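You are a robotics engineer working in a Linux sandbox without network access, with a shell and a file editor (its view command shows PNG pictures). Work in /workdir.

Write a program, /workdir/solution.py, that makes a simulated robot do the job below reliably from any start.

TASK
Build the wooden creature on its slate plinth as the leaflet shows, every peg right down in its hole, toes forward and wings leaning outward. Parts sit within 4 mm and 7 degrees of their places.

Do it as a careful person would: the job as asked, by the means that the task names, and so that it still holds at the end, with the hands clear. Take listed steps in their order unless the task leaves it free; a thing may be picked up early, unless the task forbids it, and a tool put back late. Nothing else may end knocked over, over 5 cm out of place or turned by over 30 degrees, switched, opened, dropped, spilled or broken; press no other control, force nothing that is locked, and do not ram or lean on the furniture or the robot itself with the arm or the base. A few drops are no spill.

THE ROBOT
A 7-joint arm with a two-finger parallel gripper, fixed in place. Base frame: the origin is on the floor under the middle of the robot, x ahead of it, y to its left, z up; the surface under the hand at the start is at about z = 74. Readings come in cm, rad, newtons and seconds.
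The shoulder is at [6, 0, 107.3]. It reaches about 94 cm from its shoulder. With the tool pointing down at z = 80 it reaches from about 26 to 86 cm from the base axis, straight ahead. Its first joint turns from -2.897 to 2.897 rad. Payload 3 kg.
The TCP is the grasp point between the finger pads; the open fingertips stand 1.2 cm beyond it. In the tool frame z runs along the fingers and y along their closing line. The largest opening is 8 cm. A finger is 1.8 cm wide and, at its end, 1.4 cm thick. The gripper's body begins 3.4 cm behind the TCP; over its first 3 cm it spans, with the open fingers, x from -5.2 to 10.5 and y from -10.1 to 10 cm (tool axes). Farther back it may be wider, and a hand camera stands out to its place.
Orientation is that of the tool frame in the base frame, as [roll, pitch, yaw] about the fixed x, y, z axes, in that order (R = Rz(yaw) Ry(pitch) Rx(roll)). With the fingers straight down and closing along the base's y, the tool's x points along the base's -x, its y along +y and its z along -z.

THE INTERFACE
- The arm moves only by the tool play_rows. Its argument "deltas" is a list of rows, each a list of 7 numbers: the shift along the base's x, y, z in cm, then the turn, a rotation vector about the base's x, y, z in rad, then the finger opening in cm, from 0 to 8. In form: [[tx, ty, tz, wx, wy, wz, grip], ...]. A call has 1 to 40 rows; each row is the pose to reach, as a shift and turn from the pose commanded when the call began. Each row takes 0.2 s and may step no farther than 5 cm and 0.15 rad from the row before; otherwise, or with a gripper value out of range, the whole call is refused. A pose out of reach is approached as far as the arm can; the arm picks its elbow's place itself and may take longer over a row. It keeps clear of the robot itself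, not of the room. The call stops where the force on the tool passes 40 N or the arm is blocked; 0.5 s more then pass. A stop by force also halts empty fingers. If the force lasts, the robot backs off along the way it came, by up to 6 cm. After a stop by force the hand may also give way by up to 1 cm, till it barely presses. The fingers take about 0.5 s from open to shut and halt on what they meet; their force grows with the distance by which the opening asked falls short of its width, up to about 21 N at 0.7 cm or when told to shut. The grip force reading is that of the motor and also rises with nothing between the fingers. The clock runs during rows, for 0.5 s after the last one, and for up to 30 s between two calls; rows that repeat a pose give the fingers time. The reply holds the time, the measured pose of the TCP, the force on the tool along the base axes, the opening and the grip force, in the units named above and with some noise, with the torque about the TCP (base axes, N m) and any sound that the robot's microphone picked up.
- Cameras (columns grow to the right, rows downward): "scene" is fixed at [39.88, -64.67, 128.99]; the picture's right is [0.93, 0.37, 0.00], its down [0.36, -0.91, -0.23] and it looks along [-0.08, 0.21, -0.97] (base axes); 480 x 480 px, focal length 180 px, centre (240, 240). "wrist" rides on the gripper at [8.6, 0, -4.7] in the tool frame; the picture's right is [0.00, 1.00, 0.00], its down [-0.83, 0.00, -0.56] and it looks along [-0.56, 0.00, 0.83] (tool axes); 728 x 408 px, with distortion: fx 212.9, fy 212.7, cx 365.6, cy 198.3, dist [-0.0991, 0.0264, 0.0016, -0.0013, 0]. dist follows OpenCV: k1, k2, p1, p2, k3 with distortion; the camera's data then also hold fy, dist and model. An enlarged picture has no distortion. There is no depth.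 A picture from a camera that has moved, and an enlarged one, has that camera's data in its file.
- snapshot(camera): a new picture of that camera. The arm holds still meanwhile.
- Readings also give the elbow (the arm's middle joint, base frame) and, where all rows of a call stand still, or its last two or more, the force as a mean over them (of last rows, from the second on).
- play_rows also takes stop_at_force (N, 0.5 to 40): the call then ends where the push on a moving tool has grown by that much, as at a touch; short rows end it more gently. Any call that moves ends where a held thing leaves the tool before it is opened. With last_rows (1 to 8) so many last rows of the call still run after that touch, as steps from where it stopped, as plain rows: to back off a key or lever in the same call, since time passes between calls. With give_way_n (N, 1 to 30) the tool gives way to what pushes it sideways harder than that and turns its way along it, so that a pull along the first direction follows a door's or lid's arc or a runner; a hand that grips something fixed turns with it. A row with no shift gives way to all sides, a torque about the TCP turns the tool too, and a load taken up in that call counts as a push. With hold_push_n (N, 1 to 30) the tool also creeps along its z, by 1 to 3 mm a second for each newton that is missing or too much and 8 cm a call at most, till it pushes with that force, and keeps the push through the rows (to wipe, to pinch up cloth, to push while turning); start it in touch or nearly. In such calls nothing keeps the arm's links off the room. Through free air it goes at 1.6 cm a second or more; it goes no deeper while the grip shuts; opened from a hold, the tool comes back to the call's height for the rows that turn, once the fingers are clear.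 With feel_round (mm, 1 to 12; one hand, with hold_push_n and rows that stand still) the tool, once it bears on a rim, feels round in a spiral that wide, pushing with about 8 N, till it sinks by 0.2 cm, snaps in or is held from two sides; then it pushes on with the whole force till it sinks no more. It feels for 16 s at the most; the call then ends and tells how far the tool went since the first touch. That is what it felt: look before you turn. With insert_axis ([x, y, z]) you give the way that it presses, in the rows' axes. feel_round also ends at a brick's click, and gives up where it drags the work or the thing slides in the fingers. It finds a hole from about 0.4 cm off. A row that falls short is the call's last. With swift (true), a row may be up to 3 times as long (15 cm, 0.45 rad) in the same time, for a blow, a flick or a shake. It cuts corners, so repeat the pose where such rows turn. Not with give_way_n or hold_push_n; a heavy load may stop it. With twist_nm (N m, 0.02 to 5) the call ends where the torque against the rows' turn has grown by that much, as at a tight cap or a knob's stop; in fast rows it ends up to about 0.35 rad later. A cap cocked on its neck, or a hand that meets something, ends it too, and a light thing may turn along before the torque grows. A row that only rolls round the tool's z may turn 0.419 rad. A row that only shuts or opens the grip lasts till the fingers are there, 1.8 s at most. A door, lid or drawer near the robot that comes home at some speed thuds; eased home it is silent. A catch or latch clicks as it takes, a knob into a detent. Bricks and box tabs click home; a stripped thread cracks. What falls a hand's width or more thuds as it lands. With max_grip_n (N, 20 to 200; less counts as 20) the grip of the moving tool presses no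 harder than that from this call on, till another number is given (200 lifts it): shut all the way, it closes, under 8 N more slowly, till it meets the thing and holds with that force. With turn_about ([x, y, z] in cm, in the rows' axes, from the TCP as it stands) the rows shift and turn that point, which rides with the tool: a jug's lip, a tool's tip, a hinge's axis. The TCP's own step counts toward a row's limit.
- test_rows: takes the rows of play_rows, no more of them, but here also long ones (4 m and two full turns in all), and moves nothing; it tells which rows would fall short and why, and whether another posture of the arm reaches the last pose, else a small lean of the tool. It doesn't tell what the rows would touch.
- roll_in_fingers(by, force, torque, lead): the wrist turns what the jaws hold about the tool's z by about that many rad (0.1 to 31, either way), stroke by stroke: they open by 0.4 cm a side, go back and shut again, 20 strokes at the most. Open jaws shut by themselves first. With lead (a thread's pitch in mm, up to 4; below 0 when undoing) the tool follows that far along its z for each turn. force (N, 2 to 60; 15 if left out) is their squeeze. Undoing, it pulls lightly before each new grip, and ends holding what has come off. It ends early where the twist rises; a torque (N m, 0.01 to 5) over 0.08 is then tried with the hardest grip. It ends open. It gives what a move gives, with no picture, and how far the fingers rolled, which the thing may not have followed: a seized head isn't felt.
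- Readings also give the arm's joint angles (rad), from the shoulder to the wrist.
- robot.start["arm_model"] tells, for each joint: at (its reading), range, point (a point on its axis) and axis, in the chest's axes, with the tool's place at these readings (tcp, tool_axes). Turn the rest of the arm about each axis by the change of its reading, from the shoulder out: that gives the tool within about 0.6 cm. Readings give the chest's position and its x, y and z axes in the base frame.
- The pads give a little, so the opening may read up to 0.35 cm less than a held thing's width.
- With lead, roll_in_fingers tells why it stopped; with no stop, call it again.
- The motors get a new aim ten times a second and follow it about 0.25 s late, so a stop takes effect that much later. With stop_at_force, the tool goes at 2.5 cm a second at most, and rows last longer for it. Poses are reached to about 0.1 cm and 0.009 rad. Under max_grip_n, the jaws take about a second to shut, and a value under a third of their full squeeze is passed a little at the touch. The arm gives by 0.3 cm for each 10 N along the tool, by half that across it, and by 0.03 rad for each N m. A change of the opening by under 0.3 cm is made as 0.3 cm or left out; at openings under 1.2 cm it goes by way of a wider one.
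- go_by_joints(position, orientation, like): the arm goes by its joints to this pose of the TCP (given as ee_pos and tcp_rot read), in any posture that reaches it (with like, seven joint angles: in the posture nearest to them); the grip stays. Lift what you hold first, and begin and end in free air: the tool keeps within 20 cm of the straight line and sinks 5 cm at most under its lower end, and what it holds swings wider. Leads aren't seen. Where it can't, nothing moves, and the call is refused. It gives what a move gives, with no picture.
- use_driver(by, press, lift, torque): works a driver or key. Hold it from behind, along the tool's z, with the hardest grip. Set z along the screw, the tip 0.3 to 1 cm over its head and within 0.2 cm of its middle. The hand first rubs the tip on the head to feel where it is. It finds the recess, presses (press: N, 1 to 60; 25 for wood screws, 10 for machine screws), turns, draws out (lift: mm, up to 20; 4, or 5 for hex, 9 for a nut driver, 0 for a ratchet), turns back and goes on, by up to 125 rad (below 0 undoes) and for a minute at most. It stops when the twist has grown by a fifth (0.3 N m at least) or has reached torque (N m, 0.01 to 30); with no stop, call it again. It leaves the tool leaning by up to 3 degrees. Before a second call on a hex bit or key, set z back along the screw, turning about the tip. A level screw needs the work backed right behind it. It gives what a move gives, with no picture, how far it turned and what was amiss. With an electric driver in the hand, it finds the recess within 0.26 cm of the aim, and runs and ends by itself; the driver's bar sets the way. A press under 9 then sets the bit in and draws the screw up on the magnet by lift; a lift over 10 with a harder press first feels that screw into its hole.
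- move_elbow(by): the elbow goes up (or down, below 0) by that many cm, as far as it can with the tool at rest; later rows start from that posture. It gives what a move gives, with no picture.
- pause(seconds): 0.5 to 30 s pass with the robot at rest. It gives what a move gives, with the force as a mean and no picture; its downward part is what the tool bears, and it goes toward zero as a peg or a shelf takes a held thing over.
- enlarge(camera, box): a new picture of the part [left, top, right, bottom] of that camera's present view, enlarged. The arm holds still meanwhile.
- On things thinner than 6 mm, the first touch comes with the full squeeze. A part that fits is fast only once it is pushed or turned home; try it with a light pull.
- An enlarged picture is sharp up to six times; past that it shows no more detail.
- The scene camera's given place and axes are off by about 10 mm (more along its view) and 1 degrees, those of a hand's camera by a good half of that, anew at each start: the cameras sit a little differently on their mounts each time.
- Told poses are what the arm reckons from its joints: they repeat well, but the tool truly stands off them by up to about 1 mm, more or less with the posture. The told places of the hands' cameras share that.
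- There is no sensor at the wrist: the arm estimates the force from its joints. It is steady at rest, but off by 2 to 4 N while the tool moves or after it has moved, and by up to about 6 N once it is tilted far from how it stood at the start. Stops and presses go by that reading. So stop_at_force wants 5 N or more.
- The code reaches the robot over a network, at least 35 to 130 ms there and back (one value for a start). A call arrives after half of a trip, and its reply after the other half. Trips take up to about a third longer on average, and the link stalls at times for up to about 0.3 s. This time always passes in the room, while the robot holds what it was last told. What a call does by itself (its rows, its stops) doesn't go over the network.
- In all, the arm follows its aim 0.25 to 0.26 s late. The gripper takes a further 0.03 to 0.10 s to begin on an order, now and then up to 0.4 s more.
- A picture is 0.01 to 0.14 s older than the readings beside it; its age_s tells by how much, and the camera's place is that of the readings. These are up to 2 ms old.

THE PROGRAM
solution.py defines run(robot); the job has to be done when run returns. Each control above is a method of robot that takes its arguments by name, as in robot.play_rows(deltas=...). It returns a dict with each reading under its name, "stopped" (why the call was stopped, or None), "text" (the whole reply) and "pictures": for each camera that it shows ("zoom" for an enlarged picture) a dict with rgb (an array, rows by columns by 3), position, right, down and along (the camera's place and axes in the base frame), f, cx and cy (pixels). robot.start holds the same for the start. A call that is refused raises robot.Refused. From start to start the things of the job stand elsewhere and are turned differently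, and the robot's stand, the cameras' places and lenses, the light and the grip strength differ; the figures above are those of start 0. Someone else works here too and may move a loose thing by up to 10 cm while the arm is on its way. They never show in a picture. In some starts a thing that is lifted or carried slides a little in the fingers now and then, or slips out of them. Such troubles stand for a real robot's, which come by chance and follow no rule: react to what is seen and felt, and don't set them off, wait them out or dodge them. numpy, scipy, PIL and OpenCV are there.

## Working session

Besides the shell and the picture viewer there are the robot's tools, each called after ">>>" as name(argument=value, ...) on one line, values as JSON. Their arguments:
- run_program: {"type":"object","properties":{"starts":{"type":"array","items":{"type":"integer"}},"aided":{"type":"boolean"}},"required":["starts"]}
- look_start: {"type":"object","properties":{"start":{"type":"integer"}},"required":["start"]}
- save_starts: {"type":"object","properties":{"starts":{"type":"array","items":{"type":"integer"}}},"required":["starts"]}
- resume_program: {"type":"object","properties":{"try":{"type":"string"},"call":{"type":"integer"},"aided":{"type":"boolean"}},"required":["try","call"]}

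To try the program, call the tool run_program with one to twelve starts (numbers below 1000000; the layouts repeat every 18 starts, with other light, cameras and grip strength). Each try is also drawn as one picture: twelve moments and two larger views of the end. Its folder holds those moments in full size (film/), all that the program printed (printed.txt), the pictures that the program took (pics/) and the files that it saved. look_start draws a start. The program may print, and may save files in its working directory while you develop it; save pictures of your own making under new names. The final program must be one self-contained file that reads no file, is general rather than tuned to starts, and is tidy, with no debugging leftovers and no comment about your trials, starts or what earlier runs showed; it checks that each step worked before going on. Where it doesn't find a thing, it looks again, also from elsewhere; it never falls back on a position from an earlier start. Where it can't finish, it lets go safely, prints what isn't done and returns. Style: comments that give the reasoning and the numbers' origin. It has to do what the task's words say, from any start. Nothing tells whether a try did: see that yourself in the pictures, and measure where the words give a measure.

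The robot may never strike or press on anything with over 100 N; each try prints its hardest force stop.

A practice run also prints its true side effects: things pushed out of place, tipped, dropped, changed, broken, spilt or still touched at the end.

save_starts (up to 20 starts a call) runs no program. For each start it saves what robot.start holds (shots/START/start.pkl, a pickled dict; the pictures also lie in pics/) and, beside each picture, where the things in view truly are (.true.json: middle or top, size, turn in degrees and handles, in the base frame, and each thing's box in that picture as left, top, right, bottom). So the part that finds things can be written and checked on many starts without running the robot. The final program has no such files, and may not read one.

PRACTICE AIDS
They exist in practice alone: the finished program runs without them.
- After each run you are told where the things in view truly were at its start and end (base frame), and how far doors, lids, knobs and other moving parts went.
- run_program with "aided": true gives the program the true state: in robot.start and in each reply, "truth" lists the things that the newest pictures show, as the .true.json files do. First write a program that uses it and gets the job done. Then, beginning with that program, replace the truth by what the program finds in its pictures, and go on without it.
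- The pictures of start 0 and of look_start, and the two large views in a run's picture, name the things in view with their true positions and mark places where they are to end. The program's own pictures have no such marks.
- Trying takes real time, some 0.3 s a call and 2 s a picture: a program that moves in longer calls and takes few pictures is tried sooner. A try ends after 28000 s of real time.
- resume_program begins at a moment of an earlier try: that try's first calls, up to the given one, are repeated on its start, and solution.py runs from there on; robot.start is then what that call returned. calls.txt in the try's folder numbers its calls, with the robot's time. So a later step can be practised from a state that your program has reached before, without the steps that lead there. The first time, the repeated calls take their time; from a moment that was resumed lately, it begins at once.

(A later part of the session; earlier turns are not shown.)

```bash
cd /workdir/dev/src; cat 80_handling.py 90_run.py; cat ../recorder.py
```

```text
# ---------------------------------------------------------------------------- taking and setting parts

def offset(T, goal):
    """How far a pose is from a goal, in the goal's axes: shift and turn."""
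    D = inverse(goal) @ T
    return D[:3, 3], turn_vector(D[:3, :3])


def show(T, goal): return np.round(offset(T, goal)[0], 2).tolist(), np.round(offset(T, goal)[1], 3).tolist()  # DEV


class Hand:
    """One move of a part: taking it, measuring how it lies in the fingers, and setting it in or down."""

    def __init__(self, shop, thing, move):
        self.shop, self.arm, self.camera, self.thing, self.move = shop, shop.arm, shop.camera, thing, move
        self.shape, self.heights = thing.shape, shop.heights(without=thing)
        self.width, self.touched = move.width, False

    def holds(self):
        return self.arm.load and self.arm.opening > max(self.width - 0.5, self.width / 2)

    def widest(self, tool, width):
        """The widest useful opening for which there is room beside the part."""
        way = [tool @ pose((0, 0, -back)) for back in (0, 1, 2, 4)]
        narrowest = width + 2 * GAP
        room = min(self.heights.gripper_room(way, narrowest).min(), 0.25)
        return next((opening for opening in np.minimum(width + np.array([1.6, 1.2, 0.9]), 8)
                     if self.heights.gripper_room(way, opening + 0.2).min() >= max(room, 0.05)), narrowest)

    def backed_off(self, tool, opening):
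        """The pose along the fingers from which the hand is free to go straight up."""
        way = [tool @ pose((0, 0, -back)) for back in np.arange(1, 12.0)]
        clear = np.cumprod(self.heights.gripper_room(way, opening) > 0) > 0
        room = np.minimum(self.shop.heights().gripper_room(way, opening), 0.5) * clear
        return way[2 + room[2:].argmax()]

    def take(self, views):
        thing, arm, on_part = self.thing, self.arm, self.move.on_part
        tool = thing.T @ on_part
        opening = self.widest(tool, self.width)
        arm.set_grip(opening)
        arm.travel(self.backed_off(tool, opening), self.shop.heights(), [tool])
        view, others = self.camera.shoot(thing.middle, self.shape.radius + 1), self.shop.things(without=thing)
        # Someone may have moved the part while the arm was on its way.
        seen, agree = fit(self.shape, thing.T, [view], others, (0.2, 0.1), (0.1, 0.1, 0.05, 0.02, 0.02, 0.03))
        log("  before grasp", round(agree, 2), show(seen, thing.T))  # DEV
        if in_sight(view, self.shape, thing.T, others) and (agree < 0.4 or apart(seen, thing.T)[0] > 0.4):
            raise Trouble(f"the {self.shape.name} is no longer where it was")
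        thing.T = self.shop.refit(thing, [*views, view], others, (0.1,))[1].T
        tool, self.touched = thing.T @ on_part, True
        if not (arm.move(tool @ pose((0, 0, -2)), 0.5, stop_at_force=7) and arm.move(tool, 0.3, stop_at_force=7)):
            # The fingertips may touch the table a little early.
            if apart(arm.T, tool)[0] > 0.2:
                raise Trouble(f"the fingers met something on their way to the {self.shape.name}")
        else:
            arm.settle(tool)
        log("  at grasp", show(arm.T, tool), arm.force)  # DEV
        held = inverse(arm.T) @ thing.T
        arm.set_grip(0)
        log("  shut", arm.opening, round(self.width, 2), arm.force)  # DEV
        globals().get("GRASPS", []).append((len(globals().get("REC", self).__dict__.get("log", [])), self.shape.name, self.move.dev, held, arm.T, arm.opening, self.width))  # DEV
        if not (-0.45 if self.move.firm else -0.3 * self.width) < arm.opening - self.width < 0.3:
            raise Trouble(f"the fingers did not close on the {self.shape.name} as they should")
        # The pads centre the part and square it up; along them it stays where it was.
        squared = inverse(on_part)
        squared[[0, 2], 3] += (held @ on_part)[[0, 2], 3]
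        arm.load, self.width = Thing(self.shape, squared), arm.opening
        up, rise = (thing.T[:3, 2], self.shape.peg_length + 0.8) if thing.into else (EZ, 1.5)
        thing.into = None
        if not arm.move(shifted(arm.T, rise * up), 0.3, stop_at_force=20):
            raise Trouble(f"the {self.shape.name} did not come up freely")
        self.look()

    def look(self, centre=None, field=0.0):
        """Finds how the part lies in the fingers, and gives the picture.

        In a firm grasp it can only shift along the pads and turn about the closing line.
        """
        arm, prior = self.arm, self.arm.T @ self.arm.load.T
        if not self.holds():
            raise Trouble(f"the {self.shape.name} slipped out of the fingers")
        view = self.camera.shoot(carry(prior, self.shape.middle) if centre is None else centre, max(self.shape.radius + 1, field))
        others, self.thing.T = self.shop.things(without=self.thing), prior
        if not in_sight(view, self.shape, prior, others):
            log("  in hand: hidden")  # DEV
            return view
        askew = np.array([0, 1, 0, 1, 0, 1]) * (not self.move.firm)
        T, agree = fit(self.shape, prior, [view], others, (0.25, 0.15, 0.1),
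                       (0.1, 0.04, 0.1, 0.015, 0.025, 0.015) + 0.06 * askew, frame=arm.T)
        log("  in hand", round(agree, 2), show(T @ inverse(prior) @ arm.T, arm.T), arm.opening)  # DEV
        if agree < 0.65:
            starts = [pose()] + [pose(sign * shift, turn(sign * angle)) for sign in (1, -1) for shift, angle in (
                (0.6 * EX, 0 * EY), (0.6 * EZ, 0 * EY), (0 * EX, 0.2 * EY), (0 * EX, 0.2 * EZ * askew[5]))]
            slid = [fit(self.shape, arm.T @ start @ arm.load.T, [view], others, (0.6, 0.3, 0.15, 0.1),
                        (0.4, 0.06, 0.4, 0.03, 0.2, 0.03) + 0.15 * askew, prior, arm.T) for start in starts]
            best = max(slid, key=lambda s: s[1])
            log("  slid?", round(best[1], 2), show(best[0] @ inverse(prior) @ arm.T, arm.T))  # DEV
            if best[1] > agree + 0.1:
                T, agree = best
        if agree < 0.3:
            raise Trouble(f"the {self.shape.name} is not in the fingers as it should be")
        arm.load.T, self.thing.T = inverse(arm.T) @ T, T
        return view

    def tool_for(self, T):
        return T @ inverse(self.arm.load.T)

    def aim(self, goal, bearer):
        """Sees the part and the hole in one picture, so that the camera's errors fall out; gives the goal anew."""
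        view = self.look(carry(goal, (0, 0, 2)), 5)
        others = self.shop.things(without=bearer)
        if not in_sight(view, bearer.shape, bearer.T, others):
            log("  bearer: hidden")  # DEV
            return goal
        T, agree = fit(bearer.shape, bearer.T, [view], others, (0.25, 0.15, 0.1), (0.1, 0.1, 0.07, 0.005, 0.005, 0.01), frame=self.move.goal)
        log("  bearer", round(agree, 2), show(T @ inverse(bearer.T) @ self.move.goal, self.move.goal))  # DEV
        if agree < 0.3:
            raise Trouble(f"the {bearer.shape.name} is not where it was")
        return T @ inverse(bearer.T) @ self.move.goal

    def set_in(self):
        arm, depth, goal = self.arm, self.shape.peg_length, self.move.goal
        up = goal[:3, 2]
        arm.travel(self.tool_for(shifted(goal, (depth + 0.8) * up)), self.heights, [self.tool_for(goal)])
        for spiral in (3, 5, 9):
            goal = self.aim(goal, self.move.into)
            tip = carry(arm.load.T, (0, 0, -depth))
            arm.move(self.tool_for(shifted(goal, (depth + 0.3) * up)), 0.3, stop_at_force=10)
            arm.settle(self.tool_for(shifted(goal, (depth + 0.3) * up)), tip)
            log("  over hole", show(arm.T @ arm.load.T, goal), arm.force)  # DEV
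            # It takes some 6 N for a peg's chamfer to lead the arm aside.
            arm.move(shifted(arm.T, -(offset(arm.T @ arm.load.T, goal)[0][2] + 0.05) * up), 0.1, stop_at_force=10)
            log("  down", show(arm.T @ arm.load.T, goal), arm.force, (arm.stopped or "")[:30])  # DEV
            if offset(arm.T @ arm.load.T, goal)[0][2] > 0.15:
                arm.play([arm.T] * 2, hold_push_n=8, feel_round=spiral, insert_axis=(-up).tolist())
                log("  felt", show(arm.T @ arm.load.T, goal), arm.force, (arm.stopped or "")[:300])  # DEV
            self.look()
            log("  seen", show(self.thing.T, goal))  # DEV
            if offset(self.thing.T, goal)[0][2] < 0.4 * depth:
                self.thing.into = self.move.into
                return self.let_go()
            arm.move(shifted(arm.T, 0.6 * up), 0.3)
            arm.move(self.tool_for(shifted(goal, (depth + 0.8) * up)), 0.3)
        raise Trouble(f"the {self.shape.name} does not go into its hole")

    def set_down(self):
        arm, goal = self.arm, self.move.goal
        arm.travel(self.tool_for(shifted(goal, 1.5 * EZ)), self.heights, [self.tool_for(goal)])
        self.look()
        goal = goal if self.move.firm else shifted(goal, -SPARE * EZ)
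        arm.move(self.tool_for(shifted(goal, 0.03 * EZ)), 0.15, stop_at_force=5)
        log("  laid", show(arm.T @ arm.load.T, goal), arm.force, (arm.stopped or "")[:30])  # DEV
        self.thing.T = goal
        self.let_go()

    def put_away(self, spot):
        """Lowers the part onto a free spot just as it is held."""
        arm = self.arm
        R = turn((radial(spot) - radial(arm.T[:3, 3])) * EZ) @ turn_onto(arm.T[:3, 2], -EZ) @ arm.T[:3, :3]
        drop = max(1.4, -carry(pose(R=R) @ arm.load.T, self.shape.corners)[:, 2].min())
        arm.travel(pose(spot + (drop + 3) * EZ, R), self.heights)
        arm.move(pose(spot + drop * EZ, R), 0.2, stop_at_force=5)
        self.thing.T = arm.T @ arm.load.T
        self.let_go()

    def let_go(self):
        arm = self.arm
        opening = self.widest(arm.T, arm.opening + 0.15)
        arm.load = None
        arm.set_grip(opening)
        log("  opened", arm.opening, arm.force)  # DEV
        arm.move(self.backed_off(arm.T, opening), 0.4, stop_at_force=10)


# ---------------------------------------------------------------------------- the job

def log(*a): print(f"[{len(REC.log) if 'REC' in globals() else 0}]", *a, file=LOG, flush=True)  # DEV
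LOG = open("log.txt", "w") if "OFFLINE" not in globals() else sys.stdout  # DEV


class Builder:
    def __init__(self, shop):
        self.shop, self.arm, self.router = shop, shop.arm, Router(shop)
        self.hand, self.checked = None, set()

    def open_seats(self):
        """What is left to do, step by step."""
        filled = [thing.seat for thing in self.shop.parts]
        return [left for left in ([seat for seat in step if seat not in filled] for step in STEPS) if left]

    def goal(self, seat):
        """The seat's part, its pose there, and what bears it."""
        shape, bearer, place = seat
        bearer = next(thing for thing in self.shop.things() if thing.shape is bearer and (thing.seat or bearer is PLINTH))
        return shape, bearer.T @ pose(place), bearer

    def inspect(self, thing):
        """Looks at a loose part closely; gives the views."""
        shop = self.shop
        views, others = shop.close_views(thing.middle, thing.shape.radius + 1.5), shop.things(without=thing)
        shapes = [shape for shape in WINGS if shape in shop.lacking([t for t in shop.parts if t.seat])] if thing.shape in WINGS else [thing.shape]
        fits = shop.recognise(shapes, thing.middle, views, others, [thing])
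        log("inspect", thing.shape.name, len(views), [(t.shape.name, round(float(s), 2)) for s, t in fits])  # DEV
        if not fits or fits[0][0] < 0.5:
            shop.parts.remove(thing)
            raise Trouble(f"the {thing.shape.name} is not where it was")
        seen = shop.refit(fits[0][1], views, others, (0.15, 0.1))[1]
        log("  moved by", show(seen.T, thing.T), seen.middle.round(2))  # DEV
        if seen.shape is not thing.shape:       # from afar the wings may be taken for one another
            shop.parts = [other for other in shop.parts if other.shape is not seen.shape]
        thing.shape, thing.T, thing.into = seen.shape, seen.T, seen.into
        return views

    def check_seat(self, thing, seat):
        """Measures how a part sits, with the hand away; it counts as built in if it is right down."""
        shop, goal = self.shop, self.goal(seat)[1]
        if thing.shape is HORN:
            goal = pose(goal[:3, 3], turn_onto(thing.T[:3, 2], goal[:3, 2]) @ thing.T[:3, :3])
        views = shop.close_views(carry(goal, thing.shape.middle), max(thing.shape.radius + 1, 4))
        thing.T, agree = max((fit(thing.shape, start, views, shop.things(without=thing), (0.4, 0.25, 0.15, 0.1),
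                                  (0.3, 0.3, 0.6, 0.1, 0.1, 0.1), frame=start) for start in (goal, thing.T)), key=lambda f: f[1])
        log("SEAT", thing.shape.name, len(views), round(agree, 2), show(thing.T, goal))  # DEV
        shift, lean = offset(thing.T, goal)
        thing.seat = seat if agree > 0.4 and shift[2] < 0.2 and np.linalg.norm(lean[:2]) < 0.1 else None

    def move(self, thing, views, move):
        log("MOVE", thing.shape.name, move.dev)  # DEV
        if not np.isfinite(move.cost):
            raise Trouble(f"there is no way to take the {thing.shape.name} to its seat")
        self.hand = Hand(self.shop, thing, move)
        self.hand.take(views)
        self.hand.set_in() if move.into else self.hand.set_down()
        self.hand = None

    def install(self, thing, seat):
        """Takes the part to its seat, in as many moves as it needs."""
        for _ in range(8):
            views = self.inspect(thing)
            shape, goal, bearer = self.goal(seat)
            if thing.shape is not shape:
                return
            move = self.router.plan(thing, goal, bearer, self.shop.heights(without=thing))
            other = self.router.in_the_way_of(thing) if move.risk > 4 else None
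            if other:
                log("in the way of", shape.name, move.dev, "is", other.shape.name)  # DEV
                self.set_aside(other, holders=False)
                continue
            self.move(thing, views, move)
            if thing.into is bearer:
                return self.check_seat(thing, seat)

    def foresee(self, thing):
        """A loose part's goal, what is to bear it, and the heights as they will be by its turn."""
        creature, standing = {PLINTH: self.shop.plinth}, []
        for step in STEPS:
            for shape, bearer, place in step:
                if shape is thing.shape:
                    earlier = [built for built, its_step in standing if its_step is not step]
                    return creature[bearer].T @ pose(place), creature[bearer], self.shop.heights(without=thing).plus(earlier)
                creature[shape] = Thing(shape, creature[bearer].T @ pose(place))
                standing.append((creature[shape], step))

    def set_aside(self, thing, holders=True):
        """Moves a part to a holder or a free spot from which it can be taken when its turn comes."""
        views = self.inspect(thing)
        self.move(thing, views, self.router.plan(thing, *self.foresee(thing), self.shop.heights(without=thing), holders))

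    def make_way(self, thing):
        """Sets a part aside now if the creature would later keep the arm from it."""
        (goal, bearer, later), now = self.foresee(thing), self.shop.heights(without=thing)
        if self.router.gets_harder(thing, now, later):
            waiting, early = (self.router.plan(thing, goal, bearer, later, heights).cost for heights in (None, now))
            log("make way?", thing.shape.name, round(waiting, 1), round(early, 1))  # DEV
            if early < waiting - 0.5:
                self.set_aside(thing)

    def free_hand(self):
        """Puts down what the fingers still hold and withdraws them."""
        arm, hand, self.hand = self.arm, self.hand, None
        if hand is None:
            return
        if hand.touched:
            self.router.failed.append((hand.shape, hand.move.on_part))
        if hand.holds():
            arm.move(shifted(arm.T, 2.6 * EZ), 0.3, stop_at_force=20)
            hand.put_away(self.router.free_spot(hand.thing, hand.heights))
            return
        if arm.load:
            hand.thing.T, arm.load = shifted(pose(arm.T[:3, 3]), (MAT - arm.T[2, 3]) * EZ), None
        if arm.grip == 0:
            arm.set_grip(arm.opening + 1)
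        arm.move(arm.T @ pose((0, 0, -3)), 0.4, stop_at_force=15)

    def next_job(self):
        """The next part to handle and its seat; no seat if it is only to be checked for lying in the way."""
        shop, seats = self.shop, self.open_seats()[0]
        if any(shape in shop.lacking(shop.parts) for shape, _, _ in seats):
            shop.search()
        loose = [thing for thing in shop.parts if not thing.seat]
        for thing in loose:
            if thing not in self.checked and all(thing.shape is not seat[0] for seat in seats):
                return thing, None
        due = [thing for thing in loose if any(thing.shape is seat[0] for seat in seats)]
        if not due:
            raise Trouble(f"the {seats[0][0].name} is not to be found")
        k, thing = self.router.first_of([self.goal(seat) for seat in seats], due)
        return thing, seats[k]

    def build(self):
        setbacks = 0
        while self.open_seats() and setbacks < 20:
            thing = None
            snapshot(self)  # DEV
            try:
                thing, seat = self.next_job()
                if seat:
                    self.install(thing, seat)
                    setbacks += not thing.seat
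                else:
                    self.checked.add(thing)
                    self.make_way(thing)
            except Trouble as trouble:
                log("TROUBLE", trouble)  # DEV
                TROUBLES.append(str(trouble))  # DEV
                if len(TROUBLES) > 5: return  # DEV
                setbacks += 1
                self.free_hand()
                self.shop.search(thing.middle if thing else None)


def snapshot(b): "REC" in globals() and REC.snapshot(b)  # DEV
TROUBLES = []  # DEV
def run(robot):
    builder = Builder(Workshop(robot))
    builder.build()
    print("left", [seat[0].name for step in builder.open_seats() for seat in step], TROUBLES)  # DEV


# DEV ONLY
import pickle, time, traceback, base64, zlib
_run = run
STATE = None
_SEATS = [s for st in STEPS for s in st]
def dump_state(b):
    w = b.shop; T = w.things()
    return dict(board=w.board, plinth=w.plinth.T, mount=w.camera.mount, grey=w.camera.grey, told=w.camera.told, grip=float(w.arm.grip),
                parts=[(p.shape.name, p.T, T.index(p.into) if p.into in T else None, _SEATS.index(p.seat) if p.seat else None, p in b.checked) for p in w.parts])
def load_state(robot, d):
    w = Workshop.__new__(Workshop); w.arm = Arm(robot); w.camera = Camera(w.arm); w.set_board(d['board']); w.plinth.T = d['plinth']
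    w.camera.mount, w.camera.grey, w.camera.told, w.arm.grip = d['mount'], d['grey'], d['told'], d['grip']; S = {s.name: s for s in KIT}
    w.parts = [Thing(S[p[0]], p[1]) for p in d['parts']]; T = w.things(); b = Builder(w)
    for t, p in zip(w.parts, d['parts']):
        t.into, t.seat = None if p[2] is None else T[p[2]], None if p[3] is None else _SEATS[p[3]]
        if p[4]: b.checked.add(t)
    return b
class _Rec:
    def __init__(s, r):
        s._r, s.start, s.Refused, s.states = r, r.start, r.Refused, {}
        if STATE:
            s.start = dict(STATE['start'], **STATE['last']); s.start['pictures'] = {k: dict(p, rgb=np.zeros((408, 728, 3), 'u1')) for k, p in STATE['start']['pictures'].items()}
        s.log = [('start', {}, _Rec.pack(s.start))] + [('skip', {}, '')] * (STATE['call'] if STATE else 0)
    def snapshot(s, b): s.states[len(s.log) - 1] = dump_state(b)
    @staticmethod
    def pack(rep):
        rep = dict(rep); rep['pictures'] = {k: dict(p, rgb=cv2.imencode('.png', p['rgb'], [16, 1])[1]) for k, p in (rep.get('pictures') or {}).items()}; return rep
    def __getattr__(s, n):
        def f(**kw):
            try: rep = getattr(s._r, n)(**kw)
            except s.Refused as e: s.log.append((n, kw, str(e))); log('    REFUSED', n, str(e)[:150]); raise
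            s.log.append((n, kw, s.pack(rep)))
            for line in rep['text'].split('\n'):
                if 'leant' in line or 'sound' in line or 'heard' in line: log('    !!', line[:150])
            return rep
        return f
def run(robot):
    r = _Rec(robot); globals()['REC'] = r; t0 = time.time(); c0 = time.process_time()
    try:
        if STATE:
            b = load_state(r, STATE['state']); globals().get('resumed', Builder.build)(b); print('left', [s[0].name for st in b.open_seats() for s in st], TROUBLES)
        else: _run(r)
    except Exception: traceback.print_exc(file=sys.stdout, limit=-4); traceback.print_exc(file=LOG)
    finally:
        pickle.dump(r.log, open('rec.pkl', 'wb')); pickle.dump(r.states, open('states.pkl', 'wb')); print('wall', round(time.time() - t0), 'cpu', round(time.process_time() - c0))
_take = Hand.take
GRASPS = []
def _logged_take(self, views):
    try: return _take(self, views)
    finally: pickle.dump(GRASPS, open('grasps.pkl', 'wb'))
Hand.take = _logged_take
```

```bash
cd /workdir; ls runs | tail -12; ls runs/018_start3 | head -20; ls runs/018_start3/film; cat dev/ed.py; cat dev/lg.sh; cat dev/rt2.py; cat dev/mk.py; cat dev/rg.py
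```

```text
016_start6
016_start7
016_start8
016_start9
017_start0
017_start3
017_start4
018_start0
018_start13
018_start3
018_start4
019_start13
calls.txt
film
film.png
log.txt
pics
printed.txt
rec.pkl
solution.py
states.pkl
00_0s.png
01_37s.png
02_103s.png
03_167s.png
04_236s.png
05_330s.png
06_414s.png
07_577s.png
08_795s.png
09_984s.png
10_1170s.png
11_1341s.png
def sub(f,a,b,n=1):
    import glob
    f=glob.glob(f'/workdir/dev/src/{f}*')[0]
    s=open(f).read(); assert s.count(a)>=1,(f,a); assert n!=1 or s.count(a)==1,('many',f,a); open(f,'w').write(s.replace(a,b))
def cut(f,a,b,new):
    """replaces from the start of a up to the start of b"""
    import glob
    f=glob.glob(f'/workdir/dev/src/{f}*')[0]
    s=open(f).read(); assert s.count(a)==1,(f,a,s.count(a)); i=s.index(a); j=s.index(b,i+1) if b else len(s); open(f,'w').write(s[:i]+new+s[j:])
#!/bin/bash
# short log of a run: lg.sh RUN [START]
for d in /workdir/runs/$(printf %03d $1)_start${2:-*}; do echo "== $d"; python - $d/log.txt <<'P'
import sys,re,ast
seat=[]
for l in open(sys.argv[1]):
    l=l.rstrip(); m=re.search(r'SEAT (.*?) (\d) ([\d.]+) (\(.*\))',l)
    if m:
        s,w=ast.literal_eval(m[4])
        if float(m[3])<.65 or max(map(abs,s))>.15 or max(map(abs,w[:2]))>.05 or m[2]!='3': print(l[:140])
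        else: seat.append(m[1])
    elif re.search(r'TROUBLE|slid\?|felt|!!|REFUSED|forgets|Error|File|lacking \[.+\]',l): print(l[:170])
    elif re.search(r'inspect .* \d \[',l):
        v=[float(x) for x in re.findall(r', ([\d.]+)\)',l)]
        if not v or v[0]<.65 or len(v)>1 and v[0]-v[1]<.1 or ' 3 [' not in l: print(l[:140])
    elif re.search(r'(before grasp|bearer|in hand) 0\.[0-5]',l): print(l[:140])
print('ok:',len(seat),'moves',sum('MOVE' in l for l in open(sys.argv[1])),'joints',sum('by joints' in l for l in open(sys.argv[1])))
P
done
# rt2.py K...: plays the planning through offline, with perfect moves
from lib import *
import time
G=src(); G0=G['Builder'].build.__globals__; globals().update(G); G0['log']=lambda *a: print(' ',k,*a) if 'in the way' in a[0] else None
for k in sys.argv[1:]:
    w=mockshop(G,int(k)); B=Builder(w); R=B.router; t0=time.time(); out=[]
    def fake(thing,views,move):
        out.append((thing.shape.name,move))
        if not np.isfinite(move.cost): raise Trouble('NONE')
        thing.T,thing.into=move.goal if move.firm else shifted(move.goal,-SPARE*EZ),move.into
    def seat_it(thing,seat): thing.seat=seat
    B.move=fake; B.inspect=lambda t:None; B.check_seat=seat_it; n=0
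    while B.open_seats():
        thing,seat=B.next_job(); out.clear()
        try:
            if seat: B.install(thing,seat)
            else: B.checked.add(thing); B.make_way(thing)
        except Trouble: pass
        n+=len(out)
        if out and (len(out)>1 or out[0][1].cost>6.5 or not seat): print(k,'' if seat else 'EARLY',thing.shape.name,' | '.join(('' if nm==thing.shape.name else nm+' ')+m.dev for nm,m in out),flush=True)
        if seat and not thing.seat: print(k,'FAILED',thing.shape.name); thing.T,thing.seat,thing.into=B.goal(seat)[1],seat,None
    print(k,'moves',n,'time',round(time.time()-t0),flush=True)
# mk.py RUN : store the first recognised layout of each start of that run; compare with the truth
from lib import *
G=src('10','20'); globals().update(G); S={s.name:s for s in KIT}
for d in sorted(glob.glob(f'/workdir/runs/{int(sys.argv[1]):03d}_start*')):
    n=int(d.split('start')[-1]); st=pickle.load(open(d+'/states.pkl','rb')); ks=[k for k in sorted(st) if st[k]['parts']]
    if not ks: print(n,'nothing'); continue
    s=st[ks[0]]; pickle.dump(dict(board=s['board'],parts=[(p[0],p[1],None if p[2] is None else p[2]-1) for p in s['parts']]),open(f'lay_{n%18}.pkl','wb')); out=[]
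    for name,T,*_ in s['parts']:
        m=carry(T,S[name].middle); dd,t=min(((np.linalg.norm(m-t['centre']),t) for t in truth(n)),key=lambda x:x[0]); tilt=np.degrees(np.arccos(np.clip(T[2,2],-1,1)))
        if dd>.35 and dd<3 or dd<3 and (name not in t['name'] or abs(tilt-t['tilt'])>6): out.append((name,t['name'],round(float(dd),2),round(tilt),t['tilt']))
    print(n,len(s['parts']),out)
# rg.py "K:name"...: best rough grasp of each such part when its turn comes
from lib import *
import time
G=src(); globals().update(G)
for a in sys.argv[1:]:
    k,name=a.split(':'); w=mockshop(G,int(k)); B=Builder(w); R=B.router; parts=list(w.parts)
    for t in parts:
        if not t.shape.name.endswith(name): continue
        w.parts=[p for p in parts if KIT.index(p.shape)>=KIT.index(t.shape)]
        t0=time.time(); H=w.heights(without=t); here=R.rough_start(t,H); t1=time.time()-t0
        f=R.start(t,H); fc=f.costs+f.grasps.costs
        if here is None: print(k,t.shape.name,'none'); continue
        c=here.costs+here.grasps.costs; j=c.argmin(); T=here.tools[j]
        print(k,t.shape.name,'r%.0f'%np.linalg.norm(t.middle[:2]-(6,0)),'firm %.1f'%fc.min(),'| n',len(c),np.isfinite(c).sum(),'best %.1f g%.1f w%.1f tilt %.0f roll %.2f'%(c[j],here.grasps.costs[j],here.grasps.widths[j],np.degrees(np.arccos(-T[2,2].clip(-1,1))),T[2,1]),here.grasps.poses[j][:3,3].round(1),'%.1fs'%t1,flush=True)
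```

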